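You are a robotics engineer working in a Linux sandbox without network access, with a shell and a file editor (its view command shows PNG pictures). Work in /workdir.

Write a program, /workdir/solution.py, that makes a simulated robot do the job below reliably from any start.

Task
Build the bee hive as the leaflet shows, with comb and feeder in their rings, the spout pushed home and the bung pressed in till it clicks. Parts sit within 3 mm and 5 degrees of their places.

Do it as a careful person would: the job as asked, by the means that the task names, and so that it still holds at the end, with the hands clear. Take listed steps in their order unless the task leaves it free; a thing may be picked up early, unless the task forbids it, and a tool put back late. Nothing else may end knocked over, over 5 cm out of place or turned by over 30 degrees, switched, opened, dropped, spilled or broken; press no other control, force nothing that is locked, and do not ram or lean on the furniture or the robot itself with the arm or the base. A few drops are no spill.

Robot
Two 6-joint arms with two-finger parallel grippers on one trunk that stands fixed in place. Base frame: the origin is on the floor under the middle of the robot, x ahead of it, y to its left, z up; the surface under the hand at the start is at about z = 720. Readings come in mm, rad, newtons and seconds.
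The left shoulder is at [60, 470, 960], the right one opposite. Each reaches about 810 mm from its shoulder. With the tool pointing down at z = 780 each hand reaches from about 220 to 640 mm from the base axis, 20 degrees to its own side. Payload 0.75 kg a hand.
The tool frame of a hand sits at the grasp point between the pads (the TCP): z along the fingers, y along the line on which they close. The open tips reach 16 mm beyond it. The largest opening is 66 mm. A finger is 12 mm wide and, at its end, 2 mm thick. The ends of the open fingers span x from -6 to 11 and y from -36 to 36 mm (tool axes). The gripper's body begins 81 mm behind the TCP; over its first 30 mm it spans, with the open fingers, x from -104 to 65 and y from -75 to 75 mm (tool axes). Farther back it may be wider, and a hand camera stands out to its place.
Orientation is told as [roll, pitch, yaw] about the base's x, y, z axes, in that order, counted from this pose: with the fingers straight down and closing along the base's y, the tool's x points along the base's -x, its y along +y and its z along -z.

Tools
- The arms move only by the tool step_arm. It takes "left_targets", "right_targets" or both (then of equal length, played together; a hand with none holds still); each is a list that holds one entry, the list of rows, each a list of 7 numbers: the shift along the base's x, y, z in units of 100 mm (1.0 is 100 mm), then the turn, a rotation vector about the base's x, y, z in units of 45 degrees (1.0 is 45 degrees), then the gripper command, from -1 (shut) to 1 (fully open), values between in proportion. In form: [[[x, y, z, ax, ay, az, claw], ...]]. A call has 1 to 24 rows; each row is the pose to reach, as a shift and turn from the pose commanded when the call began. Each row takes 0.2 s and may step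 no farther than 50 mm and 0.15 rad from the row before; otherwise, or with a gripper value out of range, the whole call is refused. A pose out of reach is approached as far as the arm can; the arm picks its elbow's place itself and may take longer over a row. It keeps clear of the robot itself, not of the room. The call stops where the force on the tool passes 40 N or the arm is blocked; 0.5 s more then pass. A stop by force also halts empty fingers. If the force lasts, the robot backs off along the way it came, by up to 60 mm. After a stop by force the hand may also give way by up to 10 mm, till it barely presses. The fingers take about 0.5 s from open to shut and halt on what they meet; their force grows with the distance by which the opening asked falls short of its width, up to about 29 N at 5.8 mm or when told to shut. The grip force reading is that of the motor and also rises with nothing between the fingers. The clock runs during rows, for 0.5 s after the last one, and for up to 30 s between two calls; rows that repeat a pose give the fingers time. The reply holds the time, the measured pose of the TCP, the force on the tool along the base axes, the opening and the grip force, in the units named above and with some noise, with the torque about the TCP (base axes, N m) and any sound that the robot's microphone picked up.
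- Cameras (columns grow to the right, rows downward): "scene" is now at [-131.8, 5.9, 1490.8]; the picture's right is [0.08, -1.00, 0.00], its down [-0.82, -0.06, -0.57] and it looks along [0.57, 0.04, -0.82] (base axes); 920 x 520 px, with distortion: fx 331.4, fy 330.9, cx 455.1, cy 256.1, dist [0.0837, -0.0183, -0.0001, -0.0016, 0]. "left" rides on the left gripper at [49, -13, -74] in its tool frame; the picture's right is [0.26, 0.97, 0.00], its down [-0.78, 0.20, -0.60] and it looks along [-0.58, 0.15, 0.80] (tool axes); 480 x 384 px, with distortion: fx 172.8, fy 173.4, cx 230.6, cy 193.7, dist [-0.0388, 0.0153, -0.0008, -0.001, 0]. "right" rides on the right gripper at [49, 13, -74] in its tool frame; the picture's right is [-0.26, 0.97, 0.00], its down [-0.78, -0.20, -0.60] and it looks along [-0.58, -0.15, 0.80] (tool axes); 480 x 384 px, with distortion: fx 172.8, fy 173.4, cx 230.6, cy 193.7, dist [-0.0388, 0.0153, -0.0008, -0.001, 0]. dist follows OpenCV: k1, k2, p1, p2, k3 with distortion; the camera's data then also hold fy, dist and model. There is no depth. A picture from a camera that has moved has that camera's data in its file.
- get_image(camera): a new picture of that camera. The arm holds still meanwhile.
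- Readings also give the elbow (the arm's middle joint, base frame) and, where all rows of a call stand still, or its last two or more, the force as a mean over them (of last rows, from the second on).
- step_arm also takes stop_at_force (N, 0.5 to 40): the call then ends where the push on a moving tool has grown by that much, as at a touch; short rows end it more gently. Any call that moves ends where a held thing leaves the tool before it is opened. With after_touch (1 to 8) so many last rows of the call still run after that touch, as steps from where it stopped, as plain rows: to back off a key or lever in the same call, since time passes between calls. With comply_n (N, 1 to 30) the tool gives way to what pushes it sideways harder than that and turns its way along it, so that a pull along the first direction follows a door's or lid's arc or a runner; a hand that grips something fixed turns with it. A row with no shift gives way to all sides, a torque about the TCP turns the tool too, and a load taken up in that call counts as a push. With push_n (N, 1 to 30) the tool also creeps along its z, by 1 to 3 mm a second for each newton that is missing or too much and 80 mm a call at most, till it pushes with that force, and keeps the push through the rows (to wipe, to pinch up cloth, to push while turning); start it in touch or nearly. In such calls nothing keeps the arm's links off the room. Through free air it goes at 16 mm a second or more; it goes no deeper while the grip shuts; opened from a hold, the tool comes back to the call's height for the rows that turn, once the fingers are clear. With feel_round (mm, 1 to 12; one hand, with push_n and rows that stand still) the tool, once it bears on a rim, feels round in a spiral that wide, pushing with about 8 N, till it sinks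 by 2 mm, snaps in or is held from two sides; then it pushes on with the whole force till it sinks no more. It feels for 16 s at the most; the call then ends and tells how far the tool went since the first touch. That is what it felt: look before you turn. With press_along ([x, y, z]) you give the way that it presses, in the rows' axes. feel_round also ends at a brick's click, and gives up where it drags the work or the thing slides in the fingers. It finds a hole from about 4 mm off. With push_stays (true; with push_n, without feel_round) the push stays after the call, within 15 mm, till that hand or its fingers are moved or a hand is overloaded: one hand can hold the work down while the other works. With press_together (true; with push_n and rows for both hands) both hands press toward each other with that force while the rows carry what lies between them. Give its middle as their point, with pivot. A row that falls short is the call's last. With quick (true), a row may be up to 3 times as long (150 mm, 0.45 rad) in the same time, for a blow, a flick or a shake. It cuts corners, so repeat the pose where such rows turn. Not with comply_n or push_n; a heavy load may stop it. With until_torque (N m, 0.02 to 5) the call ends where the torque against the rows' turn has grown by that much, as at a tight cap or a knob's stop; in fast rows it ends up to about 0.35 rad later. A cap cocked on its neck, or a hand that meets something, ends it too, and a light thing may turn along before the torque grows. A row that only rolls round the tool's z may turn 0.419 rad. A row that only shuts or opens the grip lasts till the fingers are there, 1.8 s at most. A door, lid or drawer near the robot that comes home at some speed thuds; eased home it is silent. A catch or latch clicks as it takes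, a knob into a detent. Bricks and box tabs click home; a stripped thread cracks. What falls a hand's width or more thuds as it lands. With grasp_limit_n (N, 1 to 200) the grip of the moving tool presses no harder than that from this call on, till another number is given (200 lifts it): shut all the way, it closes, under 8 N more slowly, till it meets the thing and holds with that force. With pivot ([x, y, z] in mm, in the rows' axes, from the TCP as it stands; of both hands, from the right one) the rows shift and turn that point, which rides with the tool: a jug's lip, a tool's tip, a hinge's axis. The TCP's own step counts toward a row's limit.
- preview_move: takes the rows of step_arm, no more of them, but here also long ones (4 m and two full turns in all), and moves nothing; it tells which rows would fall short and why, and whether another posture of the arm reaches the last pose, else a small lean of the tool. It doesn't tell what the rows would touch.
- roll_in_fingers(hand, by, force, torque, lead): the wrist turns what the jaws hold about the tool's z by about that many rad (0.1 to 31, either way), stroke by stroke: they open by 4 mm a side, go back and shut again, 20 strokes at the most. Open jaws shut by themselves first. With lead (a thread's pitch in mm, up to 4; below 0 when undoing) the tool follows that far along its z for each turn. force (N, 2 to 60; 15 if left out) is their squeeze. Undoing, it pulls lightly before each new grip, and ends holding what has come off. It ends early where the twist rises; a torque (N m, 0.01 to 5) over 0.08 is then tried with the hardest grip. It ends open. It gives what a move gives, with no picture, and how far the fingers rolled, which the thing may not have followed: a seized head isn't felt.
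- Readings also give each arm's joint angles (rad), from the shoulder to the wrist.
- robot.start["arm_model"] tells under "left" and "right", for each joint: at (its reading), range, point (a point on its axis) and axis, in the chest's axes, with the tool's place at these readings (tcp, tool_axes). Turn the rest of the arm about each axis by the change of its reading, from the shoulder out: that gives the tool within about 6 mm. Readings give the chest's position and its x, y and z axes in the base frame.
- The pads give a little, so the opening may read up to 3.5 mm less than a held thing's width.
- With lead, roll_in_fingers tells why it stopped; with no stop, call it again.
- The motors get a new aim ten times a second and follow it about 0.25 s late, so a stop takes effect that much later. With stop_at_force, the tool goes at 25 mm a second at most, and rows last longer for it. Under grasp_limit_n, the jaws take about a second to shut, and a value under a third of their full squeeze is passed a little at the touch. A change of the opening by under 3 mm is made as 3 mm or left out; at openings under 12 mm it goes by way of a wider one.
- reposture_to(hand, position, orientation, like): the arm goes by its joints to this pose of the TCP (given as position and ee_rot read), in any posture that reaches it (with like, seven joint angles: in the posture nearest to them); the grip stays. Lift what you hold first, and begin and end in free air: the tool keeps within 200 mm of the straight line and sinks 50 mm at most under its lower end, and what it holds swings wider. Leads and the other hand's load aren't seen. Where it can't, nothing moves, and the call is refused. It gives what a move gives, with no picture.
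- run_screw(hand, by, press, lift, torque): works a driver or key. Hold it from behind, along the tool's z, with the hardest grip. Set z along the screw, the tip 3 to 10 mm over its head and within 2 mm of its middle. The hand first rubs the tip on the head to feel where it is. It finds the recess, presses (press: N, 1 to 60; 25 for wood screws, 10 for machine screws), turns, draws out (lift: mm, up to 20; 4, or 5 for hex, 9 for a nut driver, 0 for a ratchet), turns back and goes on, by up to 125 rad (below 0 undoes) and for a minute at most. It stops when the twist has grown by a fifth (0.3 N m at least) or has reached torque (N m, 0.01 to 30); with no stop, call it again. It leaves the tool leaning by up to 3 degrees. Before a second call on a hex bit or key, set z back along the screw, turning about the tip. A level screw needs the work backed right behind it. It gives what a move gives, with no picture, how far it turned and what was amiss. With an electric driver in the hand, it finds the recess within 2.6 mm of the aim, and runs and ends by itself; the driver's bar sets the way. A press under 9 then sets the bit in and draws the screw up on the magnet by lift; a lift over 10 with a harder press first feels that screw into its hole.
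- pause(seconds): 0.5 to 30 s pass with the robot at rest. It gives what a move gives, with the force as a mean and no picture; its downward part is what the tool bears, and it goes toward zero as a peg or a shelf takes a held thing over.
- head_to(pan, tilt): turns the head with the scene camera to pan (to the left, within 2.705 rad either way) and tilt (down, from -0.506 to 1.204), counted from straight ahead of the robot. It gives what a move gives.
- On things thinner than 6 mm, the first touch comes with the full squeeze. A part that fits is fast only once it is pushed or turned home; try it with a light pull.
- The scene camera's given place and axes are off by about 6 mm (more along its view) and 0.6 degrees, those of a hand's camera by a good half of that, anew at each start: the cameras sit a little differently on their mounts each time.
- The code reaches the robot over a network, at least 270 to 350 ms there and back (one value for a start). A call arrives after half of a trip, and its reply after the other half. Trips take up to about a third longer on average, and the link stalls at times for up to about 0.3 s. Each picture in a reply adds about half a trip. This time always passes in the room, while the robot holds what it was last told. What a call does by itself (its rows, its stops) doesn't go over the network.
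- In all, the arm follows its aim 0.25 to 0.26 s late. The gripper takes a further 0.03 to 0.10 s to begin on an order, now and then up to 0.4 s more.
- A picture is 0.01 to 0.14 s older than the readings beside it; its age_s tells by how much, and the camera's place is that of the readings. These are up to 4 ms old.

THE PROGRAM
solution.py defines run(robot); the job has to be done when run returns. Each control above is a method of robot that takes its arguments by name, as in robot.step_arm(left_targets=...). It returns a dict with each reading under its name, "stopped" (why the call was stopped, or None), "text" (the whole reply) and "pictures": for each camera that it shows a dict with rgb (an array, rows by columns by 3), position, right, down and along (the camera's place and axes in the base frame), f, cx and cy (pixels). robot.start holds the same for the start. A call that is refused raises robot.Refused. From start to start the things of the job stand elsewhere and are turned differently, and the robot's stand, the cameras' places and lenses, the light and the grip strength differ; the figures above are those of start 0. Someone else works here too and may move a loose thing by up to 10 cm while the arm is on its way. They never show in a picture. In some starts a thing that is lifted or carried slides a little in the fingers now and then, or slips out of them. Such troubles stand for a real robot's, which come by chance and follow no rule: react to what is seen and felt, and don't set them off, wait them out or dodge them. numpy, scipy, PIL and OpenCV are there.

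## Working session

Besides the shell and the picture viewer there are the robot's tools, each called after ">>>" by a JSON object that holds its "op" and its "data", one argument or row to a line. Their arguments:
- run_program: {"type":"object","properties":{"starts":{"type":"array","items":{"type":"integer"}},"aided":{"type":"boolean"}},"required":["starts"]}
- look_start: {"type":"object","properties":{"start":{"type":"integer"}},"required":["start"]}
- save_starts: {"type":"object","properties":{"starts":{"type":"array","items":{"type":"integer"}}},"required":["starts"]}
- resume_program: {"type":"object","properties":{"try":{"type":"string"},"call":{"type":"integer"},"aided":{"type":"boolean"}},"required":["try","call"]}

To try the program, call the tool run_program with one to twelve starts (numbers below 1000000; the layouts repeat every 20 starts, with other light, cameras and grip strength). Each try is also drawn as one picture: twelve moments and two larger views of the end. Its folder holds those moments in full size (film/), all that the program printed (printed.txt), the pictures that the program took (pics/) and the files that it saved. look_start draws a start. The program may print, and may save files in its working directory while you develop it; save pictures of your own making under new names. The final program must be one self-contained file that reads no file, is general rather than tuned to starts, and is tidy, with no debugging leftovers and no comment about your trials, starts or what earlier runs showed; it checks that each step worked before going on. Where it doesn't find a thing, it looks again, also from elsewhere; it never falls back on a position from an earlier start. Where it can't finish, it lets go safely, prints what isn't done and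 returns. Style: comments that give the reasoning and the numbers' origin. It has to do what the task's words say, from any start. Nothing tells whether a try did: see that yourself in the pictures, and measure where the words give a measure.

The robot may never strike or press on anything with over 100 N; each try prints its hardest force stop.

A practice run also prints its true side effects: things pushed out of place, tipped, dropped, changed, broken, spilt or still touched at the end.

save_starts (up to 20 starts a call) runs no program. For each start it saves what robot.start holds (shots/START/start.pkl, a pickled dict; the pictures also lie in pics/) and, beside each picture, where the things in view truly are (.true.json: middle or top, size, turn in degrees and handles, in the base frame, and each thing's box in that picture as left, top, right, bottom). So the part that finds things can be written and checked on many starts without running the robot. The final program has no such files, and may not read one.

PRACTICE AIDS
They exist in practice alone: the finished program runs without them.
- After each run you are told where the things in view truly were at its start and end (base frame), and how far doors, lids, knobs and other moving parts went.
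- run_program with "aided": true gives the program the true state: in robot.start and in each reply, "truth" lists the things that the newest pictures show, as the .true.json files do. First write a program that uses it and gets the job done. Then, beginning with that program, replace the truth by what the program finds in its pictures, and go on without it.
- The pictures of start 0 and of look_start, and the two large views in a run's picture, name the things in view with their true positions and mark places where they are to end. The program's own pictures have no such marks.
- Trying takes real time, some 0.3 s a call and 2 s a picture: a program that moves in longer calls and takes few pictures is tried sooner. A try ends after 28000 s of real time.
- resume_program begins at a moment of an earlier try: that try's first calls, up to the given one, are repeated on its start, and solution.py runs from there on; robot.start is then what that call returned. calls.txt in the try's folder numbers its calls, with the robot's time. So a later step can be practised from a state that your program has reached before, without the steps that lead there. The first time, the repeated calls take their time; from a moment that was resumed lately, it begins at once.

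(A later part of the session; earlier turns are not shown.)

```bash
cd /workdir; cat src/g_job.py; cat dev/mock.py dev/lib.py
```

```text
# ---------------------------------------------------------------- the job

def seat_at(z):
    return shift(0, 0, FLOOR_H + z)


# Where each part belongs, in the floor's frame and in the leaflet's order. The
# frames are 60, 45, 40 and 40 high, and a honey frame's bottom is 5 thick.
SEATS = {
    'comb': seat_at(0),
    'blue frame': seat_at(0),
    'spout': seat_at(HOLE_Z) @ shift(0, SPOUT_SHANK - HALF, 0) @ turn(X, 90),
    'green frame': seat_at(60),
    'first yellow frame': seat_at(105),
    'second yellow frame': seat_at(145),
    'feeder': seat_at(150),
    'lid': seat_at(185),
    'bung': seat_at(185 + LID_H - BUNG_SHANK),
}
# How far over its seat a part first meets the ring, the pegs or the hole.
GUIDE = dict.fromkeys(SEATS, PEG_H) | {'comb': 4, 'feeder': 4, 'bung': BUNG_SHANK}
LEANS = range(-50, 51, 10)
FOUND = 0.2     # the least search score that is worth a closer look


def grasp(point, azimuth, lean):
    """The tool's pose with the spot 8 mm behind the fingertips at this point.

    It leans about the line on which the fingers close, so the pads stay upright.
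    """
    return shift(*point) @ turn(Z, azimuth) @ turn(Y, lean) @ DOWN @ shift(-FINGER_X, 0, -8)


def grasps(name):
    """The ways to hold a part, in its own frame, and its width between the pads."""
    if name == 'lid':       # by a batten, the tips 2.5 mm over the plate
        return [grasp((0, y, LID_H + 10.5), azimuth, lean)
                for y in (-49.3, 49.3) for azimuth in (0, 180) for lean in LEANS], 16.5
    if name == 'floor':     # by a peg, only to drag it
        return [grasp((x, 0, FLOOR_H + 10), azimuth, lean) for x in (-PEG_X, PEG_X)
                for azimuth in range(0, 360, 20) for lean in LEANS[1:-1]], 2 * PEG_R
    if name == 'spout':     # from behind by its rear half, leaving the shank free
        return [inv(SHAPES[name].rest) @ grasp((-15, 0, 13), azimuth, sign * lean)
                for azimuth, sign in ((0, -1), (180, 1)) for lean in (35, 45, 55)], 22
    if SHAPES[name].round:
        z, width = {'comb': (14, 48), 'feeder': (19, 33), 'bung': (23, 27.6)}[name]
        return [grasp((0, 0, z), azimuth, lean) for azimuth in range(0, 360, 20) for lean in LEANS], width
    z = SHAPES[name].edges[:, 2].max() - PEG_H - 18     # by a wall; a peg fits between the pads
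    return [turn(Z, wall) @ grasp((0, -PEG_X, z), azimuth, lean)
            for wall in (0, 90, 180, 270) for azimuth in (0, 180) for lean in LEANS], HALF - INNER


def alike(name, T):
    """The poses in which a part is as well placed as in T."""
    if name in ('blue frame', 'spout', 'floor'):
        return [T]
    return [T @ turn(Z, angle) for angle in range(0, 360, 20 if SHAPES[name].round else 180)]


def miss(name, T, goal):
    """By how many mm and degrees a part in the pose T misses the goal."""
    errors = []
    for target in [goal] if SHAPES[name].round else alike(name, goal):
        D = inv(target) @ T
        angle = np.arccos(min(D[2, 2], 1)) if SHAPES[name].round else norm(rotvec(D[:3, :3]))
        errors.append((angle / DEG, D[:3, 3]))
    degrees, offset = min(errors, key=first)
    return offset, degrees


class Job(Rig):

    def __init__(self, robot):
        super().__init__(robot)
        self.built = []
        self.views = 0

    # -- finding the parts

    def loose(self):
        return [name for name in SHAPES if name not in BOARDS and self.world.parent.get(name) is None]

    def lay_out(self, name, F):
        self.world.put(name, None, F @ SHAPES[name].rest, spread((12, 12, 5), (4, 4, 6)))

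    def overview(self):
        """Parks the arms and brings the layout up to date from the scene camera."""
        world = self.world
        for side in SIDES:
            self.park(side)
        picture = self.picture('scene')
        if 'scene camera' not in world.local:
            world.put('scene camera', None, picture.told, spread(6, 0.6))
        new = []
        for name in SHAPES:
            if world.parent.get(name) or (name == 'floor' and self.built):
                continue
            score = 0
            if name in world.local:
                sight, T = world.sight(picture, name), world.relative('scene camera', name)[0]
                score = sight.match(T, 2)[0]
                if score > 1.3 * FOUND or sight.edges(T)[1] < 0.6:
                    continue
            found = world.search(picture, name)
            if found and found[0][0] > max(FOUND, 1.5 * score):
                self.lay_out(name, found[0][1])
                new.append(name)
        for name in new:
            world.stand(name)
            world.track(picture, name)

    def spot(self, picture, name):
        """Finds a loose part in a hand's picture, also if it has been moved."""
        world = self.world
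        if world.track(picture, name):
            return True
        for score, F in world.search(picture, name, world.pose(name)[:3, 3], 130)[:3]:
            before = copy.deepcopy(world.__dict__)
            self.lay_out(name, F)
            if score > FOUND and world.stand(name) and world.track(picture, name):
                return True
            world.__dict__ = before
        return False

    def inspect(self, name, side):
        """Looks at a loose part from near by; at a frame from its front or back."""
        world, shape = self.world, SHAPES[name]
        for _ in range(3):
            T = world.pose(name)
            yaw = heading(T[:3, 0])
            azimuths = range(0, 360, 30)
            if name == 'blue frame':
                azimuths = [yaw + a + b for a in (-90, 90) for b in (-35, 0, 35)]
            # Rolling the wrist from view to view sets its errors apart from the camera's.
            self.views += 1
            roll, twirl = (0, 1.3, -1.3)[self.views % 3], (0.5, -0.5)[self.views % 2]
            q = self.viewpoint(side, apply(T, shape.centre), np.array([130, 165, 210]) + shape.radius,
                               azimuths, (55, 45) if name == 'blue frame' else (60, 75, 45),
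                               lambda q, _: 0.4 * abs(q[5] - roll) + 0.5 * abs(q[3] - twirl),
                               room=25 + 3 * np.sqrt(world.doubt(None, side)[:3, :3].trace() / 3))
            if q is None:
                break
            self.travel(side, q, FULL_OPENING)
            if not self.spot(self.picture(side), name):
                break
            D = inv(T) @ world.pose(name)
            if name != 'blue frame' or (abs(D[0, 0]) > 0.8 and norm(D[:3, 3]) < 30):
                return
        raise Setback(f'the {name} is not where it seemed to be')

    def nearer_side(self, name):
        middle = np.mean(self.world.area(), 0)[1]
        return 'left' if self.world.pose(name)[1, 3] > middle else 'right'

    def survey(self):
        """Finds all parts. Seeing each from near by also calibrates the arms."""
        self.take(self.robot.head_to(pan=0.0, tilt=0.8))
        self.overview()
        for side in SIDES:
            for name in self.loose():
                if name == 'floor' or self.nearer_side(name) == side:
                    self.inspect(name, side)
            self.park(side)

    # -- taking hold

    def plan(self, name, goals, rise, sides=SIDES):
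        """The hand and grasp that serve best both where the part is and at one of the goals."""
        here, (choices, width) = self.world.pose(name), grasps(name)
        options = []
        for side, (index, G) in itertools.product(sides, enumerate(choices)):
            T = here @ G
            take = [inverse(side, A) for A in (T, T @ shift(0, 0, -25), T @ shift(0, 0, -55))]
            cost = max(map(strain, take)) + 1.5 * (1 + T[2, 2])
            for goal in goals if cost < np.inf else ():
                give = [inverse(side, shift(0, 0, z) @ goal @ G) for z in (0, rise)]
                options.append((cost + max(map(strain, give)), side, index, take, give, goal))
        obstacles = {side: self.obstacles(side, [name]) for side in sides}
        itself = Solids([(here, SHAPES[name].solids)])
        good, room_here = [], {}
        for cost, side, index, take, give, goal in sorted(options, key=first):
            if cost == np.inf or (good and cost > min(good, key=first)[0]):
                break
            if (side, index) not in room_here:
                room_here[side, index] = min(
                    self.clearance(side, take, obstacles[side], min(width + 20, FULL_OPENING)),
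                    self.clearance(side, take[:1], itself, width + 20) + 4)
            room = room_here[side, index]
            if room > 3:
                room = min(room, self.clearance(side, give, obstacles[side], width + 12))
            if room > 3:
                good.append((cost + 0.1 * max(0, 9 - room), side, choices[index], goal))
        if not good:
            raise Setback(f'no way to grasp the {name}')
        return min(good, key=first)[1:]

    def close_on(self, side, name, G, width, force=200):
        """Goes to the grasp G, looking at the part last thing, and shuts the fingers."""
        world, back = self.world, shift(0, 0, -55)
        self.travel(side, inverse(side, world.pose(name) @ G @ back), min(width + 20, FULL_OPENING))
        planned = world.pose(name)
        world.loosen(name, spread((1, 1, 0), (0, 0, 0.5)) if name != 'spout' else spread(0.5, 1))
        if not self.spot(self.picture(side), name):
            raise Setback(f'the {name} is not where it was')
        T = world.pose(name) @ G
        if distance_apart(T, planned @ G) > 25:
            raise Setback(f'the {name} has been moved')
        self.slide(side, T @ shift(0, 0, -24))
        self.settle(side, T @ shift(0, 0, -24), world.pose(side)[:3, 3], (1.5, 1.5, 3))
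        self.slide(side, T, 8)
        self.settle(side, T, world.pose(side)[:3, 3], (1, 1, 1))
        self.grip(side, 0, force)
        if not width - 6 < world.opening[side] < width + 3:
            world.loosen(name, spread(5, 3))
            raise Setback(f'the fingers missed the {name}')

    def pick(self, side, name, G):
        self.close_on(side, name, G, grasps(name)[1])
        self.world.attach(name, side, spread(2, 2))
        self.lift(side, 25)

    def let_go(self, side, name, parent, rise=35):
        self.grip(side, min(grasps(name)[1] + 12, FULL_OPENING))
        self.world.attach(name, parent, spread(2, 2))
        self.lift(side, rise)

    def tool_for(self, side, name, goal):
        """The tool's pose that puts the held part at the goal."""
        world = self.world
        T = world.pose(name)
        if SHAPES[name].round:      # turn it about its own axis no more than the goal asks
            spin = heading((inv(goal) @ T)[:3, 0])
            goal = goal @ turn(Z, spin if abs(spin) < 15 else 0)
        return goal @ inv(world.local[name])

    # -- the floor

    def site(self):
        """Where the floor is to lie: between the boards, near the table's front edge.

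        There both arms reach the top of the hive. The entrance faces the left
        shoulder, so that this arm pushes the spout straight away from itself.
        """
        centre = np.mean([self.world.pose(board)[:3, 3] for board in BOARDS], 0) - 80 * X
        return shift(*centre[:2], TABLE_Z) @ turn(Z, heading(SHOULDER['left'] - centre) + 90)

    def free_spots(self, name, keep_off):
        """Footprints on level ground, away from the other parts and these points."""
        world, site = self.world, self.site()[:3, 3]
        others = Solids(world.groups((name, *BOARDS, *SIDES)))
        low, high = world.area()
        spots = []
        for point in grid(*map(np.arange, low + (70, 150), high - (110, 150), (15, 15)), [0]):
            heights = {world.ground(name, shift(*point + 12 * np.array([x, y, 0])))
                       for x in (-1, 1) for y in (-1, 1)}
            if len(heights) > 1 or None in heights:
                continue
            point[2] = heights.pop()
            room = min(others.distance(point[None] + 20 * Z, 200)[0], norm(keep_off - point).min() - 115)
            if room > SHAPES[name].radius + 8:
                spots.append((norm(point - site) - 4 * min(room, 70), shift(*point)))
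        return [F for _, F in sorted(spots, key=first)]

    def set_down(self, side, name, goal):
        world = self.world
        self.travel(side, inverse(side, shift(0, 0, 25) @ self.tool_for(side, name, goal)))
        world.track(self.picture(side), name)
        T = self.tool_for(side, name, goal)
        self.slide(side, shift(0, 0, 8) @ T)
        self.slide(side, shift(0, 0, -1) @ T, 4)
        self.let_go(side, name, None)
        world.stand(name)

    def clear_site(self):
        """Sets the small parts aside that lie in the floor's way or next to the site."""
        site = self.site()
        way = np.linspace(apply(self.world.pose('floor'), SHAPES['floor'].centre), site[:3, 3], 8)
        keep_off = np.vstack([way, apply(site, -45 * Y)])
        for name in ('feeder', 'bung', 'comb'):
            if norm(keep_off - self.world.pose(name)[:3, 3]).min() < 112 + SHAPES[name].radius:
                goals = [T for F in self.free_spots(name, keep_off)[:30:6] for T in alike(name, F)[::2]]
                side, G, goal = self.plan(name, goals, 25)
                self.park(other_side(side))
                self.pick(side, name, G)
                self.set_down(side, name, goal)

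    def plan_drag(self, goal):
        """The hand, grasp and course that bring the floor nearest to the goal."""
        world, shape = self.world, SHAPES['floor']
        here, middle = world.pose('floor'), shift(*shape.centre)
        A, B = here @ middle, goal @ middle
        way, angle = B[:3, 3] - A[:3, 3], wrap(heading(B[:3, 0]) - heading(A[:3, 0]))
        solids = Solids(world.groups(('floor', *SIDES)))
        skin = np.vstack([box_edges(solid, 12)[:, :3] for solid in shape.solids[2:]])
        choices, width = grasps('floor')
        turns = [angle * share for share in (1, 0.75, 0.5, 0.3, 0.15, 0)]
        turns += [-np.sign(angle) * step for step in (90, 60, 30)] if abs(angle) > 120 else []
        courses = []
        for share, degrees in itertools.product((1, 0.5, 0), turns):
            left = (1 - share) * norm(way) + min(abs(wrap(angle - degrees)), 170) * 0.9
            course = [shift(*share * way * min(1, 1.5 * s)) @ A @ turn(Z, degrees * s) @ inv(middle)
                      for s in np.linspace(0, 1, 13)]
            rooms = [solids.distance(apply(T, skin)).min() for T in course]
            if (share or degrees) and min(rooms) > min(5, rooms[0] - 0.5):
                courses.append((left, course))
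        for _, course in sorted(courses, key=first):
            options = []
            for side, G in itertools.product(SIDES, choices):
                if strain(inverse(side, here @ G @ shift(0, 0, -55))) < np.inf:
                    path = [inverse(side, T @ G) for T in course[::2]]
                    cost = max(map(strain, path))
                    if cost < 2 and np.abs(np.diff(path, axis=0)).max() < 0.9:
                        options.append((cost + 2 * (1 + G[2, 2]), side, G, path))
            for _, side, G, path in sorted(options, key=first)[:40]:
                if self.clearance(side, path, self.obstacles(side, ['floor']), width + 22) > 10:
                    return side, G, course
        raise Setback('no way to move the floor')

    def lay_floor(self):
        """Drags the floor to the site by a peg, in as many grasps as the turn takes."""
        world, goal = self.world, self.site()
        for _ in range(8):
            offset, degrees = miss('floor', world.pose('floor'), goal)
            if norm(offset) < 15 and degrees < 8:
                return
            side, G, course = self.plan_drag(goal)
            self.park(other_side(side))
            self.close_on(side, 'floor', G, 2 * PEG_R)
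            world.attach('floor', side, spread(2, 2))
            poses = [T @ G for T in course]
            self.drive(side, [q for A, B in zip(poses, poses[1:]) for q in straight(side, A, B, 25)], hold=1)
            self.grip(side, 30)
            world.attach('floor', None, spread(6, (3, 3, 8)))
            world.stand('floor')
            self.slide(side, world.pose(side) @ shift(0, 0, -60))
            if not self.spot(self.picture(side), 'floor'):
                raise Setback('the floor is not where it was dragged to')
        raise Setback('the floor does not get to its place')

    # -- stacking

    def see_hive(self, picture):
        """Fits the hive's parts that show well; tells whether any did."""
        world, seen = self.world, False
        for name in [name for name in ['floor'] + self.built if not SHAPES[name].round][::-1][:3]:
            T = world.relative(f'{picture.camera} camera', name)[0]
            if world.sight(picture, name).edges(T)[1] > 0.25:
                seen |= world.track(picture, name)
        return seen

    def see(self, side, name):
        picture = self.picture(side)
        return self.see_hive(picture), self.world.track(picture, name)

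    def watch(self, side, name, goal, tools, elevations=(30, 40, 20)):
        """Puts this hand's camera where it sees the part go in, clear of the other's poses."""
        worker, width = other_side(side), grasps(name)[1]
        more = [group for T in tools for group in arm_solids(worker, inverse(worker, T), width + 12)]
        more += [(shift(0, 0, z) @ goal, SHAPES[name].solids) for z in (0, 45)]
        target = apply(goal, SHAPES[name].centre)
        hand, skin = Solids(more[:3]), apply(goal, SHAPES[name].skin[::3])
        mount = self.world.local[f'{side} camera']

        def cost(q, _):
            return 2 * hand.hide(skin, (forward(side, q) @ mount)[:3, 3]).mean()

        q = self.viewpoint(side, target, (190, 220, 260), range(0, 360, 20), elevations, cost, more)
        if q is None:
            raise Setback(f'no view of the place for the {name}')
        self.travel(side, q, FULL_OPENING)

    def stack(self, name):
        """Takes a part and lowers it into its ring, onto its pegs or into its hole."""
        world = self.world
        hover = GUIDE[name] + 4
        above = {'blue frame': 45, 'feeder': 55}.get(name, hover + 15)
        side, G, goal = self.plan(name, alike(name, world.pose('floor') @ SEATS[name]), above)
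        seat, watcher = inv(world.pose('floor')) @ goal, other_side(side)

        def tool(rise):
            return shift(0, 0, rise) @ self.tool_for(side, name, world.pose('floor') @ seat)

        self.pick(side, name, G)
        self.watch(watcher, name, goal, [shift(0, 0, z) @ goal @ G for z in (hover, 0, above)],
                   (50, 60, 40) if name == 'feeder' else (30, 40, 20))
        self.travel(side, inverse(side, shift(0, 0, above) @ goal @ G))
        world.loosen(name, spread(2, 2))
        world.loosen('floor', spread((1, 1, 0), (0, 0, 0.5)))
        self.see(side, name)
        self.see(watcher, name)
        for _ in range(3):
            self.slide(side, tool(hover), 8)
            self.settle(side, tool(hover), world.pose(name)[:3, 3])
            self.see(watcher, name)
            self.settle(side, tool(hover), world.pose(name)[:3, 3])
            for rise in (GUIDE[name] / 2, -1):
                self.slide(side, tool(rise), 3, free=False)
                offset, degrees = miss(name, world.pose(name), world.pose('floor') @ seat)
                if offset[2] > rise + 3.5:
                    break
            world.loosen(name, spread(1.5, 1.5))
            world.loosen('floor', spread((1, 1, 0), (0, 0, 0.5)))
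            self.see(watcher, name)
            offset, degrees = miss(name, world.pose(name), world.pose('floor') @ seat)
            if offset[2] < GUIDE[name] - 2.5 and norm(offset[:2]) < 3:
                break
            self.slide(side, tool(hover + 5))
        else:
            raise Setback(f'the {name} does not go into its place')
        self.let_go(side, name, 'floor', above + 5)
        world.loosen('floor', spread((1, 1, 0), (0, 0, 0.5)))
        self.see(side, name)
        self.see(watcher, name)
        self.confirm(name)

    def confirm(self, name):
        offset, degrees = miss(name, self.world.local[name], SEATS[name])
        if name != 'bung' and (norm(offset) > 2.5 or degrees > 3):
            self.world.attach(name, None, spread(1, 1))
            raise Setback(f'the {name} is {norm(offset):.1f} mm and {degrees:.0f} degrees off')
        self.built.append(name)

    def steps(self):
        return [self.survey, self.clear_site, self.lay_floor] + [
            functools.partial(self.stack, name) for name in SEATS if name != 'spout']


def run(robot):
    job = Job(robot)
    for step in job.steps():
        step()
        job.overview()
from lib import *
import built,traceback
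from scipy.spatial.transform import Rotation as Rot
def layout(s):
    st,W=shot(s)
    for c in ('left','right'):
        for n,T in true_poses(json.load(open(f'/workdir/shots/{s}/pics/000_{c}.true.json'))['things']).items():
            if n not in W and 'yellow' not in n: W[n]=T
    for n in W:
        if 'frame' in n or n=='lid': W[n][2,3]=np.clip(W[n][2,3],720,728)
    return st,W
class Fake:
    class Refused(Exception): pass
    def __init__(s,st): s.start=st; s.T={h:read_pose(st,h) for h in SIDES}; s.o={h:66. for h in SIDES}; s.t=0; s.n=0; s.width=10; s.pics=0; s.low=1e9
    def rep(s):
        r=dict(stopped=None,text='click',t=s.t); s.n+=1
        for h in SIDES:
            r[h+'_position']=s.T[h][:3,3]; r[h+'_ee_rot']=Rot.from_matrix((s.T[h]@inv(DOWN))[:3,:3]).as_euler('xyz'); r[h+'_opening']=s.o[h]
            q=inverse(h,s.T[h]); r[h+'_joint angles']=np.insert(q,2,0); r[h+'_wrist_force']=r[h+'_mean force']=np.zeros(3); r[h+'_gripper_force']=0
        return r
    def head_to(s,**k): return s.rep()
    def pause(s,**k): return s.rep()
    def step_arm(s,**k):
        for h in SIDES:
            rows=k.get(h+'_targets')
            if rows:
                A=s.T[h]; last=A; assert len(rows[0])<=24
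                for r in rows[0]:
                    T=pose(rot(np.array(r[3:6])*45*DEG)@A[:3,:3],A[:3,3]+100*np.array(r[:3])); x=twist(inv(last)@T); assert norm(x[:3])<50 and norm(x[3:])<.15,x; last=T; s.t+=.2
                    assert -1<=r[6]<=1
                s.T[h]=last; o=(r[6]+1)*33; s.o[h]=s.width if o==0 else o; s.t+=.8
        return s.rep()
class Pic:
    def __init__(s,c): s.camera=c
class Si:
    def match(s,*a): return (1,None)
    def edges(s,*a): return (None,1)
def go(s,verbose=False):
    st,W=layout(s)
    if len(W)<12: print(s,'incomplete',set(SHAPES)-set(W))
    built.PLAY[:]=0; bot=Fake(st)
    def pic(self,c): bot.pics+=1; return Pic(c)
    Rig.picture=pic; World.track=lambda self,p,n:True; World.sight=lambda *a:Si(); World.stand=lambda *a:True
    job=Job(bot); job.world.put('scene camera',None,np.eye(4),spread(1,1))
    for n,T in W.items(): job.world.put(n,None,T,spread(1,1))
    job.world.search=lambda *a,**k:[]
    co=Job.close_on
    def close_on(side,name,G,width,*a,**k):
        bot.width=width; out.append('%s:%s%d'%(name[:3] if 'yel' not in name else 'yel',side[0],np.degrees(np.arccos(-(job.world.pose(name)@G)[2,2])).round())); r=co(job,side,name,G,width,*a,**k); return r
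    job.close_on=close_on; out=[]; t0=time.time()
    extra(job,bot)
    for i,step in enumerate(job.steps()):
        nm=getattr(step,'args',[None])[0]
        if nm in SHAPES and nm not in W: job.world.put(nm,'floor',SEATS[nm],spread(1,1)); job.built.append(nm); continue
        try: step(); job.overview()
        except Exception as e:
            out.append('FAIL %s %s'%(i,e if isinstance(e,Setback) and not verbose else traceback.format_exc()[-900:])); break
        if i==0: job.world.P*=1e-3
    print(s,'cpu %.0f sim %.0f calls %d pics %d'%(time.time()-t0,bot.t,bot.n,bot.pics),' '.join(out),flush=True)
def extra(job,bot): pass
if __name__=='__main__':
    for s in map(int,sys.argv[1:]): go(s,len(sys.argv)==2)
import glob,pickle,json,os,sys,time
src=''.join(open(f).read() for f in sorted(glob.glob('/workdir/src/[a-z]_*.py')))
open('/workdir/dev/built.py','w').write(src)
from built import *
from show import grid as montage
np.set_printoptions(precision=2,suppress=True,linewidth=170)
NAMES={'hive lid':'lid','blue brood frame':'blue frame','green riser frame':'green frame','yellow honey frame':'first yellow frame','hive floor':'floor','brood board':'first board','honey board':'second board','wax comb':'comb','orange feeder':'feeder','entrance spout':'spout','cork bung':'bung'}
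def true_poses(things):
    out={}
    for t in things:
        n=NAMES.get(t['name'])
        if n is None: continue
        if n in out: n='second yellow frame'
        T=pose(p=t['centre'])@turn(Z,t['yaw'])
        if n=='spout': T=T@turn(X,90)@shift(0,0,-22)
        else: T=T@shift(0,15 if n=='floor' else 0,-t['size'][2]/2)
        out[n]=T
    return out
def shot(s):
    st=pickle.load(open(f'/workdir/shots/{s}/start.pkl','rb'))
    return st,true_poses(json.load(open(f'/workdir/shots/{s}/pics/000_scene.true.json'))['things'])
def overlay(pic,items,s=2,im=None):
    im=cv2.resize(pic.rgb[:,:,::-1].astype(np.uint8),None,fx=s,fy=s,interpolation=cv2.INTER_CUBIC) if im is None else im
    for sight,T in items:
        for u in pic.pixels(apply(T,sight.edges(T)[0][:,:3])): cv2.circle(im,tuple(int(round(a*8)) for a in (u+.5)*s-.5),6,(0,255,0),-1,cv2.LINE_AA,3)
    return im
def read_pose(rep,side):
    r,p,y=rep[side+'_ee_rot']; return pose(rot(Z*y)@rot(Y*p)@rot(X*r),rep[side+'_position'])@DOWN
def world_of(st):
    w=World()
    for side in SIDES:
        T=read_pose(st,side); w.read(side,inverse(side,T)); w.opening[side]=st[side+'_opening']
        w.put(side+' camera',side,inv(T)@Picture(side,st['pictures'][side]).told,spread(3,.35))
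    return w
```

```bash
cd /workdir/dev; time bash mock.sh
```

```text
0 cpu 18 sim 443 calls 158 pics 83 fee:r10 flo:l10 com:l0 blu:l10 gre:l0 yel:r30 yel:r30 fee:r30 lid:r30 bun:r30
1 cpu 10 sim 302 calls 109 pics 59 bun:r0 flo:r10 com:l20 blu:l0 gre:l20 yel:r10 yel:r0 FAIL 8 no way to grasp the feeder
2 cpu 2 sim 17 calls 6 pics 3 FAIL 0 the floor is not where it seemed to be
3 cpu 18 sim 433 calls 155 pics 83 bun:r0 flo:r30 com:l10 blu:l10 gre:l20 yel:r10 yel:r0 fee:r10 lid:r20 bun:r20
4 cpu 20 sim 433 calls 161 pics 85 fee:r0 bun:r10 flo:r0 com:l20 blu:l0 gre:l20 yel:r0 yel:r10 fee:r0 lid:r0 bun:r0
5 cpu 15 sim 415 calls 144 pics 81 flo:l10 com:l10 blu:l0 gre:l0 yel:r20 yel:r20 fee:r30 lid:r30 bun:r30
6 cpu 16 sim 432 calls 156 pics 83 bun:r0 flo:r20 com:l20 blu:l0 gre:l20 yel:r10 yel:r0 fee:r10 lid:r10 bun:r10
7 cpu 16 sim 424 calls 152 pics 83 flo:r20 flo:r0 com:l20 blu:l20 gre:l20 yel:r10 yel:r0 fee:r10 lid:r10 bun:r20
8 cpu 1 sim 15 calls 5 pics 3 FAIL 0 the floor is not where it seemed to be
9 cpu 14 sim 423 calls 154 pics 83 fee:r0 flo:l30 com:l20 blu:l0 gre:l20 yel:r0 yel:r0 fee:r20 lid:r20 bun:r20
10 cpu 4 sim 18 calls 6 pics 4 FAIL 0 the comb is not where it seemed to be
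11 cpu 14 sim 431 calls 160 pics 85 fee:r0 flo:r20 flo:r0 com:l20 blu:l20 gre:l20 yel:r10 yel:r0 fee:r10 lid:r10 bun:r40
12 cpu 6 sim 50 calls 14 pics 10 FAIL 0 the feeder is not where it seemed to be
13 cpu 1 sim 15 calls 5 pics 3 FAIL 0 the floor is not where it seemed to be
14 cpu 4 sim 17 calls 6 pics 4 FAIL 0 the comb is not where it seemed to be
15 cpu 17 sim 424 calls 153 pics 83 bun:r0 flo:r10 com:l20 blu:l20 gre:l20 yel:r10 yel:r10 fee:r10 lid:r10 bun:r20
16 cpu 16 sim 406 calls 140 pics 74 flo:l20 com:l0 blu:l0 gre:l0 yel:r30 yel:r30 fee:r30 lid:r50 bun:l30 FAIL 10 no clear way for the left arm
17 cpu 4 sim 51 calls 15 pics 10 FAIL 0 the feeder is not where it seemed to be
18 cpu 5 sim 131 calls 42 pics 25 flo:r0 com:l40 FAIL 4 no way to grasp the blue frame
19 cpu 2 sim 14 calls 5 pics 3 FAIL 0 the floor is not where it seemed to be
real	2m11.090s
user	3m21.088s
sys	0m0.314s
```

View /workdir/start0/pics/000_scene.png

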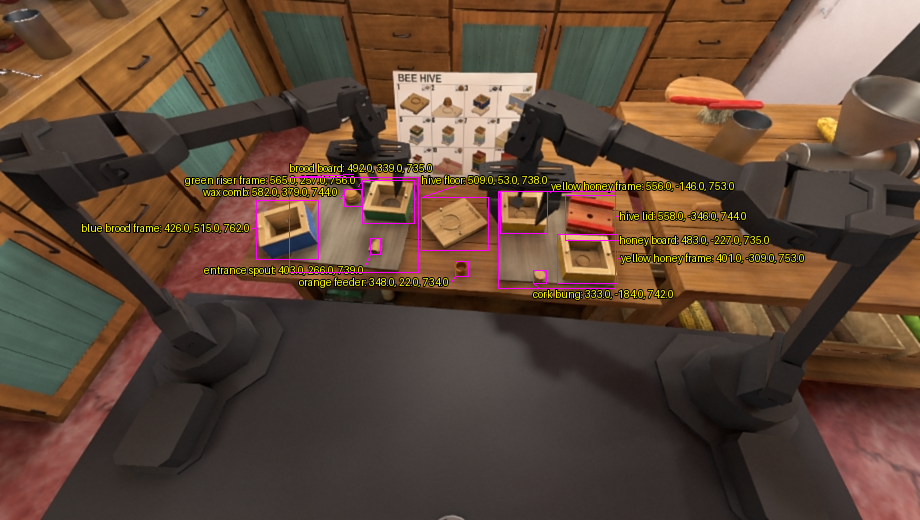

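```bash
cd /workdir/dev; cat > d1.py <<'E'
from mock import *
for s in (2,8,10,12,18,1,16):
    st,W=layout(s); job=Job(Fake(st))
    print(s,{n:W[n][:3,3].round().astype(int).tolist() for n in W})
    for side in SIDES:
        job.world.read(side,inverse(side,PARK[side]))
        print(side,25+3*np.sqrt(job.world.doubt(None,side)[:3,:3].trace()/3))
E
python3 d1.py
```

```text
2 {'floor': [491, -52, 720], 'comb': [585, 308, 728], 'blue frame': [397, 325, 728], 'spout': [424, 198, 739], 'green frame': [562, 177, 728], 'first yellow frame': [553, -234, 728], 'second yellow frame': [386, -499, 726], 'feeder': [612, -112, 720], 'lid': [566, -393, 728], 'bung': [393, -237, 728], 'second board': [485, -320, 720], 'first board': [497, 265, 720]}
left 52.0428799992952
right 52.0428799992952
8 {'floor': [504, -105, 720], 'comb': [570, 260, 728], 'blue frame': [396, 310, 728], 'spout': [412, 146, 739], 'green frame': [553, 141, 728], 'first yellow frame': [571, -332, 728], 'second yellow frame': [420, -498, 728], 'feeder': [678, -165, 720], 'lid': [586, -553, 728], 'bung': [329, -109, 720], 'first board': [488, 211, 720], 'second board': [499, -415, 720]}
left 52.0428799992952
right 52.0428799992952
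10 {'floor': [474, -1, 720], 'comb': [579, 328, 728], 'blue frame': [411, 319, 728], 'spout': [422, 193, 739], 'green frame': [523, 153, 728], 'first yellow frame': [565, -234, 728], 'second yellow frame': [379, -440, 728], 'feeder': [326, -67, 720], 'lid': [570, -394, 728], 'bung': [382, -187, 728], 'first board': [487, 269, 720], 'second board': [492, -316, 720]}
left 52.0428799992952
right 52.0428799992952
12 {'floor': [568, -49, 720], 'comb': [628, 258, 728], 'blue frame': [412, 363, 726], 'spout': [447, 120, 739], 'green frame': [587, 113, 728], 'first yellow frame': [402, -293, 728], 'second yellow frame': [398, -559, 728], 'feeder': [366, -121, 720], 'lid': [563, -482, 728], 'bung': [565, -191, 720], 'second board': [487, -403, 720], 'first board': [513, 194, 720]}
left 52.0428799992952
right 52.0428799992952
18 {'floor': [406, -161, 720], 'comb': [541, 239, 728], 'blue frame': [408, 266, 728], 'spout': [363, 67, 739], 'green frame': [475, 32, 728], 'first yellow frame': [507, -369, 728], 'second yellow frame': [347, -592, 728], 'feeder': [296, -337, 728], 'lid': [504, -529, 728], 'bung': [581, -207, 720], 'second board': [430, -447, 720], 'first board': [439, 130, 720]}
left 52.0428799992952
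right 52.0428799992952
1 {'floor': [528, -39, 720], 'comb': [577, 289, 728], 'blue frame': [421, 400, 726], 'spout': [401, 148, 739], 'green frame': [513, 139, 728], 'first yellow frame': [540, -197, 728], 'second yellow frame': [384, -314, 728], 'feeder': [648, -96, 720], 'lid': [426, -479, 727], 'bung': [393, -95, 720], 'second board': [488, -315, 720], 'first board': [468, 221, 720]}
left 52.0428799992952
right 52.0428799992952
16 {'floor': [557, 74, 720], 'comb': [585, 377, 728], 'blue frame': [462, 426, 728], 'spout': [404, 262, 739], 'green frame': [497, 267, 728], 'first yellow frame': [563, -100, 728], 'second yellow frame': [390, -316, 728], 'feeder': [415, -164, 728], 'lid': [589, -348, 726], 'bung': [306, -128, 720], 'second board': [505, -175, 720], 'first board': [475, 331, 720]}
left 52.0428799992952
right 52.0428799992952
```

```bash
cd /workdir/dev; cat > d1.py <<'E'
from mock import *
import mock
vp=Rig.viewpoint
def v(self,side,target,*a,**k):
    q=vp(self,side,target,*a,**k)
    if q is None:
        print(side,target,k)
        for room in (45,35,25,10):
            k['room']=room; q2=vp(self,side,target,*a,**k); print(room,None if q2 is None else (q2,forward(side,q2)[:3,3]))
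    return q
Rig.viewpoint=v
for s in (2,8,10,12): go(s)
E
python3 d1.py
```

```text
left [477. -47. 744.] {'room': np.float64(55.092731911262035)}
45 (array([0.87, 0.82, 1.  , 0.05, 0.98, 0.69]), array([451.07, -10.38, 862.02]))
35 (array([0.87, 0.82, 1.  , 0.05, 0.98, 0.69]), array([451.07, -10.38, 862.02]))
25 (array([0.87, 0.82, 1.  , 0.05, 0.98, 0.69]), array([451.07, -10.38, 862.02]))
10 (array([0.87, 0.82, 1.  , 0.05, 0.98, 0.69]), array([451.07, -10.38, 862.02]))
2 cpu 2 sim 17 calls 6 pics 3 FAIL 0 the floor is not where it seemed to be
left [511. -92. 744.] {'room': np.float64(55.23155622712828)}
45 (array([0.86, 0.88, 0.97, 0.13, 0.78, 1.31]), array([477.33, -38.59, 852.9 ]))
35 (array([0.86, 0.88, 0.97, 0.13, 0.78, 1.31]), array([477.33, -38.59, 852.9 ]))
25 (array([0.86, 0.88, 0.97, 0.13, 0.78, 1.31]), array([477.33, -38.59, 852.9 ]))
10 (array([0.86, 0.88, 0.97, 0.13, 0.78, 1.31]), array([477.33, -38.59, 852.9 ]))
8 cpu 2 sim 15 calls 5 pics 3 FAIL 0 the floor is not where it seemed to be
left [579.   328.   743.25] {'room': np.float64(55.037651923551266)}
45 (array([ 0.31,  0.55,  1.67, -0.22,  0.59,  1.39]), array([556.95, 336.89, 815.2 ]))
35 (array([-0.11,  0.79,  1.48,  0.92,  1.04,  1.17]), array([565.35, 385.83, 790.27]))
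25 (array([-0.08,  1.  ,  1.01,  0.69,  1.43,  1.43]), array([585.53, 384.17, 793.68]))
10 (array([-0.08,  1.  ,  1.01,  0.69,  1.43,  1.43]), array([585.53, 384.17, 793.68]))
10 cpu 4 sim 18 calls 6 pics 4 FAIL 0 the comb is not where it seemed to be
right [ 366.   -121.    733.85] {'room': np.float64(55.12337903322373)}
45 (array([0.52, 0.94, 1.03, 0.51, 1.61, 1.37]), array([ 424.99, -147.96,  812.63]))
35 (array([0.54, 0.94, 1.15, 0.52, 1.51, 1.32]), array([ 407.49, -147.96,  782.32]))
25 (array([0.54, 0.94, 1.15, 0.52, 1.51, 1.32]), array([ 407.49, -147.96,  782.32]))
10 (array([0.54, 0.94, 1.15, 0.52, 1.51, 1.32]), array([ 407.49, -147.96,  782.32]))
12 cpu 7 sim 50 calls 14 pics 10 FAIL 0 the feeder is not where it seemed to be
```

```bash
cd /workdir; sed -i 's/obstacles.distance(forearm, 100)/obstacles.distance(forearm, 120)/' src/f_rig.py; python3 dev/mk.py 4
```

```text
(no output)
```

>>> {"op": "run_program", "data": {
  "starts": [7]
}}

```text
start 7: the program ran to its end; ended at 20 s after 6 calls; force stops 0; side effects: none; picture: runs/010_start7/film.png
truly, at the start (base frame, mm): hive floor middle [507.0, -41.0, 738.0], turned 29.0 degrees; wax comb middle [603.0, 289.0, 744.0], turned 19.0 degrees; blue brood frame middle [395.0, 275.0, 763.0], turned -60.0 degrees; entrance spout middle [414.0, 150.0, 739.0], turned -87.0 degrees; green riser frame middle [576.0, 154.0, 756.0], turned -87.0 degrees; yellow honey frame middle [570.0, -235.0, 753.0], turned -90.0 degrees; yellow honey frame middle [412.0, -395.0, 753.0], turned -90.0 degrees; orange feeder middle [345.0, -194.0, 742.0], turned 92.0 degrees; hive lid middle [570.0, -395.0, 744.0], turned -90.0 degrees; cork bung middle [310.0, -392.0, 734.0], turned -150.0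 degrees; honey board middle [495.0, -315.0, 735.0], turned -90.0 degrees; brood board middle [497.0, 230.0, 735.0], turned -87.0 degrees
truly, at the end (base frame, mm): hive floor middle [507.0, -41.0, 738.0], turned 29.0 degrees; wax comb middle [603.0, 289.0, 744.0], turned 19.0 degrees; blue brood frame middle [395.0, 275.0, 763.0], turned -60.0 degrees; entrance spout middle [414.0, 150.0, 739.0], turned -87.0 degrees; green riser frame middle [576.0, 154.0, 756.0], turned -87.0 degrees; yellow honey frame middle [570.0, -235.0, 753.0], turned -90.0 degrees; yellow honey frame middle [412.0, -395.0, 753.0], turned -90.0 degrees; orange feeder middle [345.0, -194.0, 742.0], turned 92.0 degrees; hive lid middle [570.0, -395.0, 744.0], turned -90.0 degrees; cork bung middle [310.0, -392.0, 734.0], turned -150.0 degrees; brood board middle [497.0, 230.0, 735.0], turned -87.0 degrees; corn mill crank middle [510.0, -729.0, 905.0], turned to -0.0 degrees (shut 0.0, open 360.0)
truly, parts that move: corn mill crank turns from 0 (shut) to 360 (open) degrees: -0 at the start, -0 to -0 on the way, -0 at the end
real 21 s, cpu 8 s, calls 6 |                          ~^^
  File "solution.py", line 1325, in survey
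    self.inspect(name, side)
    ~~~~~~~~~~~~^^^^^^^^^^^^
  File "solution.py", line 1312, in inspect
    raise Setback(f'the {name} is not where it seemed to be')
<run_path>.Setback: the blue frame is not where it seemed to be
```

```bash
cd /workdir; cat runs/010*/notes.txt | cut -c1-220; ls runs/010*/pics
```

```text
[0] === step 0 survey t=0 cpu=0
[4]   search scene lid [(0.73, [587.0, -404.0]), (0.73, [587.0, -403.0])]
[4]   search scene blue frame [(0.69, [403.0, 278.0]), (0.69, [403.0, 277.0])]
[4]   search scene green frame [(0.67, [588.0, 156.0]), (0.67, [588.0, 154.0])]
[4]   search scene first yellow frame [(0.62, [587.0, -240.0]), (0.62, [584.0, -242.0])]
[4]   search scene second yellow frame [(0.6, [424.0, -404.0]), (0.59, [422.0, -404.0])]
[4]   search scene floor [(0.64, [508.0, -30.0]), (0.64, [508.0, -29.0])]
[4]   search scene first board [(0.58, [502.0, -324.0]), (0.58, [502.0, -325.0])]
[4]   search scene second board [(0.56, [499.0, 229.0]), (0.56, [501.0, 230.0])]
[4]   search scene comb [(0.42, [615.0, 290.0]), (0.42, [616.0, 292.0])]
[4]   search scene feeder [(0.56, [355.0, -199.0]), (0.55, [356.0, -198.0])]
[4]   search scene spout [(0.36, [424.0, 149.0]), (0.35, [422.0, 149.0])]
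[4]   search scene bung [(0.41, [315.0, -397.0]), (0.26, [301.0, 330.0])]
[4]   track scene lid ok met 0.64 share 1.00 chi 1 r [ 7.3 15.2 11.2] [ 0.1  0.6 -0.1]
[4]   track scene blue frame ok met 0.75 share 1.00 chi 0 r [ 1.8 -4.9  5.6] [ 0.2 -0.5 -1.6]
[4]   track scene green frame ok met 0.69 share 1.00 chi 0 r [-1.5  8.   7. ] [-0.2  0.2  0.5]
[4]   track scene first yellow frame ok met 0.64 share 1.00 chi 1 r [ 3.9 13.6  8.3] [ 0.2  0.5 -0.4]
[4]   track scene second yellow frame ok met 0.57 share 1.00 chi 1 r [9.2 8.5 8.5] [ 0.1  0.  -0.2]
[4]   track scene floor ok met 0.62 share 1.00 chi 1 r [-1.5  1.4  5.7] [-0.5 -0.3 -0.5]
[4]   track scene first board ok met 0.38 share 0.77 chi 2 r [-0.7  8.6 -6.8] [0.6 0.  0.3]
[4]   track scene second board ok met 0.60 share 0.81 chi 3 r [-1.1  4.2 -0.7] [-0.9  0.1  0.5]
[4]   track scene comb ok met 0.47 share 1.00 chi 0 r [ 17.3   7.9 -18.3] [ 0.7 -0.4  0.1]
[4]   track scene feeder ok met 0.44 share 1.00 chi 6 r [ 38.7 -18.9 -62. ] [-10.1  -1.1   0.3]
[4]   track scene spout ok met 0.41 share 1.00 chi 1 r [-39.7   5.9 -26.5] [ 0.5 -0.9  0.2]
[4]   track scene bung ok met 0.38 share 1.00 chi 1 r [ 22.1 -15.5 -30.7] [-0.4 -3.3  0.2]
[6]   track left blue frame FAIL met 0.00 share 0.00 chi -1 r [0. 0. 0.] [0. 0. 0.]
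[6]   search left blue frame []
[6] SETBACK the blue frame is not where it seemed to be
[6] Traceback (most recent call last):
  File "solution.py", line 1673, in run
    try: _run(Tap(robot))
         ~~~~^^^^^^^^^^^^
  File "solution.py", line 1594, in run
    step()
    ~~~~^^
  File "solution.py", line 1662, in g
    note('=== step', i, getattr(f, '__name__', None) or f.args, 't=%.0f cpu=%.0f' % (self.reply['t'], time.process_time())); return f()
                                                                                                                                    ~^^
  File "solution.py", line 1325, in survey
    self.inspect(name, side)
    ~~~~~~~~~~~~^^^^^^^^^^^^
  File "solution.py", line 1312, in inspect
    raise Setback(f'the {name} is not where it seemed to be')
<run_path>.Setback: the blue frame is not where it seemed to be

000_left.json
000_left.png
000_right.json
000_right.png
000_scene.json
000_scene.png
005_scene.json
005_scene.png
008_left.json
008_left.png
```

View /workdir/runs/010_start7/pics/008_left.png

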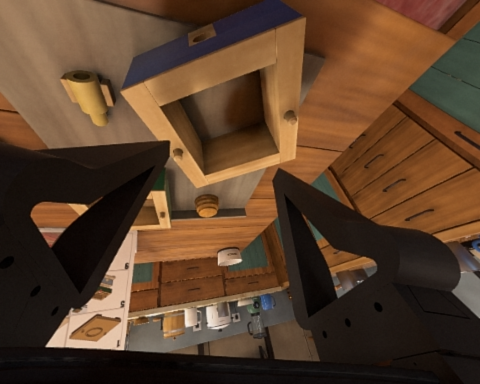

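```bash
cd /workdir/dev; cat ../runs/010*/calls.txt | cut -c1-200; cat > d2.py <<'E'
from lib import *
L=pickle.load(open(glob.glob('/workdir/runs/010*')[0]+'/log.pkl','rb'))
for e in L:
    if e['kind']=='cmd': print(e['side'],e['q0'],e['commands'][-1],e['q1'],len(e['commands']))
    if e['kind']=='call': print(e['f'],e['rep']['text'][:600]); 
e=[e for e in L if e['kind']=='track'][-1]
w=World(); w.__dict__=pickle.loads(e['world']); print(w.pose('left camera'),w.pose('blue frame'),w.pose('left'),w.opening)
print([e['pic'] for e in L if 'pic' in e][-1])
E
python3 d2.py
```

```text
1 1.3 s head_to
2 5.2 s step_arm
3 8.4 s step_arm
4 8.7 s get_image
5 19.3 s step_arm
6 19.6 s get_image
head_to t: 1.3
left_position: [280.6, 70.4, 1066.2]
left_ee_rot: [0.018, 0.014, -0.003]
left_wrist_force: [0.6, -1.3, 0.9]
left_ft_torque: [0.06, 0.0, 0.03]
left_opening: 66.1
left_gripper_force: 0.1
left_joint angles: [1.065, 0.374, 0.0, 1.035, 0.003, 1.756, 1.061]
left_elbow: [139.9, 326.0, 1218.1]
right_position: [372.0, -189.3, 1015.7]
right_ee_rot: [-0.012, 0.016, 0.005]
right_wrist_force: [0.0, 0.9, 0.4]
right_ft_torque: [-0.05, -0.01, 0.05]
right_opening: 66.1
right_gripper_force: 0.2
right_joint angles: [0.731, 0.223, 0.0, 1.428, 0.002, 1.511, 0.726]
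right_elbow: [153.0, -387.0, 1239.1]
chest 
step_arm t: 5.2
left_position: [276.7, 471.6, 1087.4]
left_ee_rot: [-0.014, -0.009, 0.005]
left_wrist_force: [2.7, -1.4, 1.8]
left_ft_torque: [0.02, 0.03, -0.02]
left_opening: 66.1
left_gripper_force: 0.1
left_joint angles: [-0.021, -0.469, 0.0, 1.932, 0.014, 1.672, -0.016]
left_elbow: [-23.1, 468.0, 1254.2]
right_position: [372.0, -189.3, 1015.7]
right_ee_rot: [-0.011, 0.016, 0.005]
right_wrist_force: [-0.2, 0.7, 0.3]
right_ft_torque: [0.0, 0.02, -0.02]
right_opening: 66.1
right_gripper_force: 0.0
right_joint angles: [0.731, 0.223, 0.0, 1.428, 0.003, 1.511, 0.724]
right_elbow: [153.0, -387.0, 1239.1]

left [1.06 0.37 1.04 0.   1.75 1.06] [-0.01 -0.47  1.96 -0.    1.65 -0.  ] [-0.02 -0.47  1.93  0.01  1.67 -0.01] 14
step_arm t: 8.4
left_position: [276.5, 471.6, 1087.1]
left_ee_rot: [-0.016, -0.009, 0.005]
left_wrist_force: [2.3, -1.1, 1.3]
left_ft_torque: [0.01, 0.05, 0.07]
left_opening: 66.1
left_gripper_force: 0.1
left_joint angles: [-0.023, -0.471, 0.0, 1.934, 0.016, 1.672, -0.016]
left_elbow: [-23.1, 468.0, 1254.2]
right_position: [278.0, -469.9, 1085.2]
right_ee_rot: [0.007, -0.007, -0.004]
right_wrist_force: [1.3, 0.3, 1.0]
right_ft_torque: [-0.03, -0.05, -0.07]
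right_opening: 66.1
right_gripper_force: 0.1
right_joint angles: [-0.007, -0.466, 0.0, 1.937, 0.007, 1.665, -0.003]
right_elbow: [-22.0, -468.9, 125
right [0.73 0.22 1.43 0.   1.51 0.73] [-0.01 -0.47  1.96 -0.    1.66 -0.  ] [-0.01 -0.47  1.94  0.01  1.66 -0.  ] 11
get_image taken
step_arm t: 19.3
left_position: [371.2, 255.0, 860.2]
left_ee_rot: [0.22, -0.283, 0.065]
left_wrist_force: [0.2, 0.0, 1.7]
left_ft_torque: [0.03, 0.07, 0.01]
left_opening: 66.1
left_gripper_force: 0.0
left_joint angles: [0.789, 0.26, 0.0, 1.986, -0.449, 0.932, 1.161]
left_elbow: [155.0, 375.1, 1235.1]
right_position: [277.0, -470.1, 1084.8]
right_ee_rot: [0.007, -0.003, -0.003]
right_wrist_force: [0.2, 1.1, 0.5]
right_ft_torque: [0.02, -0.03, -0.04]
right_opening: 66.1
right_gripper_force: 0.0
right_joint angles: [-0.009, -0.468, 0.0, 1.939, 0.007, 1.667, -0.005]
right_elbow: [-22.0, -468.9, 1255.1]
le
left [-0.02 -0.47  1.94  0.02  1.67 -0.02] [ 0.79  0.25  2.   -0.45  0.92  1.18] [ 0.79  0.26  1.99 -0.45  0.93  1.16] 11
get_image taken
[[ -0.36   0.56   0.74 306.7 ]
 [  0.92   0.11   0.37 222.1 ]
 [  0.13   0.82  -0.56 913.9 ]
 [  0.     0.     0.     1.  ]] [[  0.51   0.86  -0.   403.97]
 [ -0.86   0.51   0.   276.52]
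 [  0.     0.     1.   727.99]
 [  0.     0.     0.     1.  ]] [[ -0.96  -0.12   0.26 371.42]
 [ -0.06   0.97   0.24 255.18]
 [ -0.28   0.21  -0.94 860.07]
 [  0.     0.     0.     1.  ]] {'left': 66.1, 'right': 66.1}
{'position': array([306.7, 222.1, 913.9]), 'right': array([-0.36,  0.92,  0.13]), 'down': array([0.56, 0.11, 0.82]), 'along': array([ 0.74,  0.37, -0.56]), 'f': 172.8, 'cx': 230.6, 'cy': 193.7, 'fy': 173.4, 'dist': array([-0.04,  0.02, -0.  , -0.  ,  0.  ]), 'model': 'radial', 'age_s': 0.026}
```

```bash
cd /workdir; sed -i 's/return ((leave > enter) \& (leave > 0) \& (enter < 1)).any(1)/return ((leave > enter) \& (leave > 0) \& (leave < 1)).any(1)/' src/a_geom.py; grep -n "leave > enter" src/a_geom.py
cat >> dev/lib.py <<'E'
class Run:
    def __init__(s,run):
        s.dir=sorted(glob.glob(f'/workdir/runs/{run}*'))[0]; s.log=pickle.load(open(s.dir+'/log.pkl','rb'))
        calls=[e for e in s.log if e['kind']=='call' and 'pic' in e]
        files=[f for f in sorted(glob.glob(s.dir+'/pics/*.png'),key=lambda f:int(os.path.basename(f).split('_')[0])) if not os.path.basename(f).startswith('000_')]
        files=files[len(files)-len(calls):]
        s.pics={e['n']:(e,f) for e,f in zip(calls,files)}
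        s.tracks=[e for e in s.log if e['kind']=='track']
    def pic(s,n):
        e,f=s.pics[n]; p=Picture(e['kw']['camera'],dict(e['pic'],rgb=cv2.imread(f)[:,:,::-1])); p.prepare(); return p
    def world(s,e):
        w=World(); w.__dict__=pickle.loads(e['world']); return w
def crop(im,uv,s,size=400):
    c=(uv.min(0)+uv.max(0))/2*s; h=max((uv.max(0)-uv.min(0)).max()*s*.6,70)
    M=np.array([[size/2/h,0,size/2-c[0]*size/2/h],[0,size/2/h,size/2-c[1]*size/2/h]])
    return cv2.warpAffine(im,M,(size,size),flags=cv2.INTER_AREA)
E
cat > dev/rp.py <<'E'
"""rp.py run n[:name] ... : replays tracks; red = prior, green = result"""
from lib import *
R=Run(sys.argv[1]); full='-f' in sys.argv; tiles=[]
for a in [a for a in sys.argv[2:] if a!='-f']:
    n,_,nm=a.partition(':'); p=R.pic(int(n))
    for e in R.tracks:
        if e['n']==int(n) and nm in e['name']:
            w=R.world(e); name=e['name']; cam=p.camera+' camera'; T0=w.relative(cam,name)[0]; ok=w.track(p,name); T=w.relative(cam,name)[0]; si=w.sight(p,name)
            if not ok and e['T'] is not None: T=e['T']
            pts=p.pixels(apply(T,SHAPES[name].skin)); pts=pts[p.within(pts)]
            if len(pts)==0: continue
            c=(pts.min(0)+pts.max(0))/2; h=max((pts.max(0)-pts.min(0)).max()*.6,25); size=480
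            if full: c=p.size/2; h=p.size[0]/2; size=720
            k=size/2/h; M=np.array([[k,0,size/2-c[0]*k],[0,k,size/2-c[1]*k]])
            im=cv2.warpAffine(p.rgb[:,:,::-1].astype(np.uint8),M,(size,size),flags=cv2.INTER_CUBIC)
            for TT,col in ((T0,(0,0,255)),(T,(0,255,0))):
                for u in p.pixels(apply(TT,si.edges(TT)[0][:,:3])): cv2.circle(im,tuple(int(round(x*8)) for x in M@np.r_[u,1]),9,col,-1,cv2.LINE_AA,3)
            cv2.putText(im,f'{n} {p.camera} {name} {ok}',(4,16),0,.5,(255,255,255),1); tiles.append(im)
k=2 if full else 3
while len(tiles)%k and len(tiles)>k: tiles.append(tiles[0]*0)
cv2.imwrite('/workdir/dev/v.png',np.vstack([np.hstack(tiles[i:i+k]) for i in range(0,len(tiles),k)]))
E
cd dev; python3 rp.py 010 6 -f; cd ..; python3 dev/mk.py 4
```

```text
154:        return ((leave > enter) & (leave > 0) & (leave < 1)).any(1)
```

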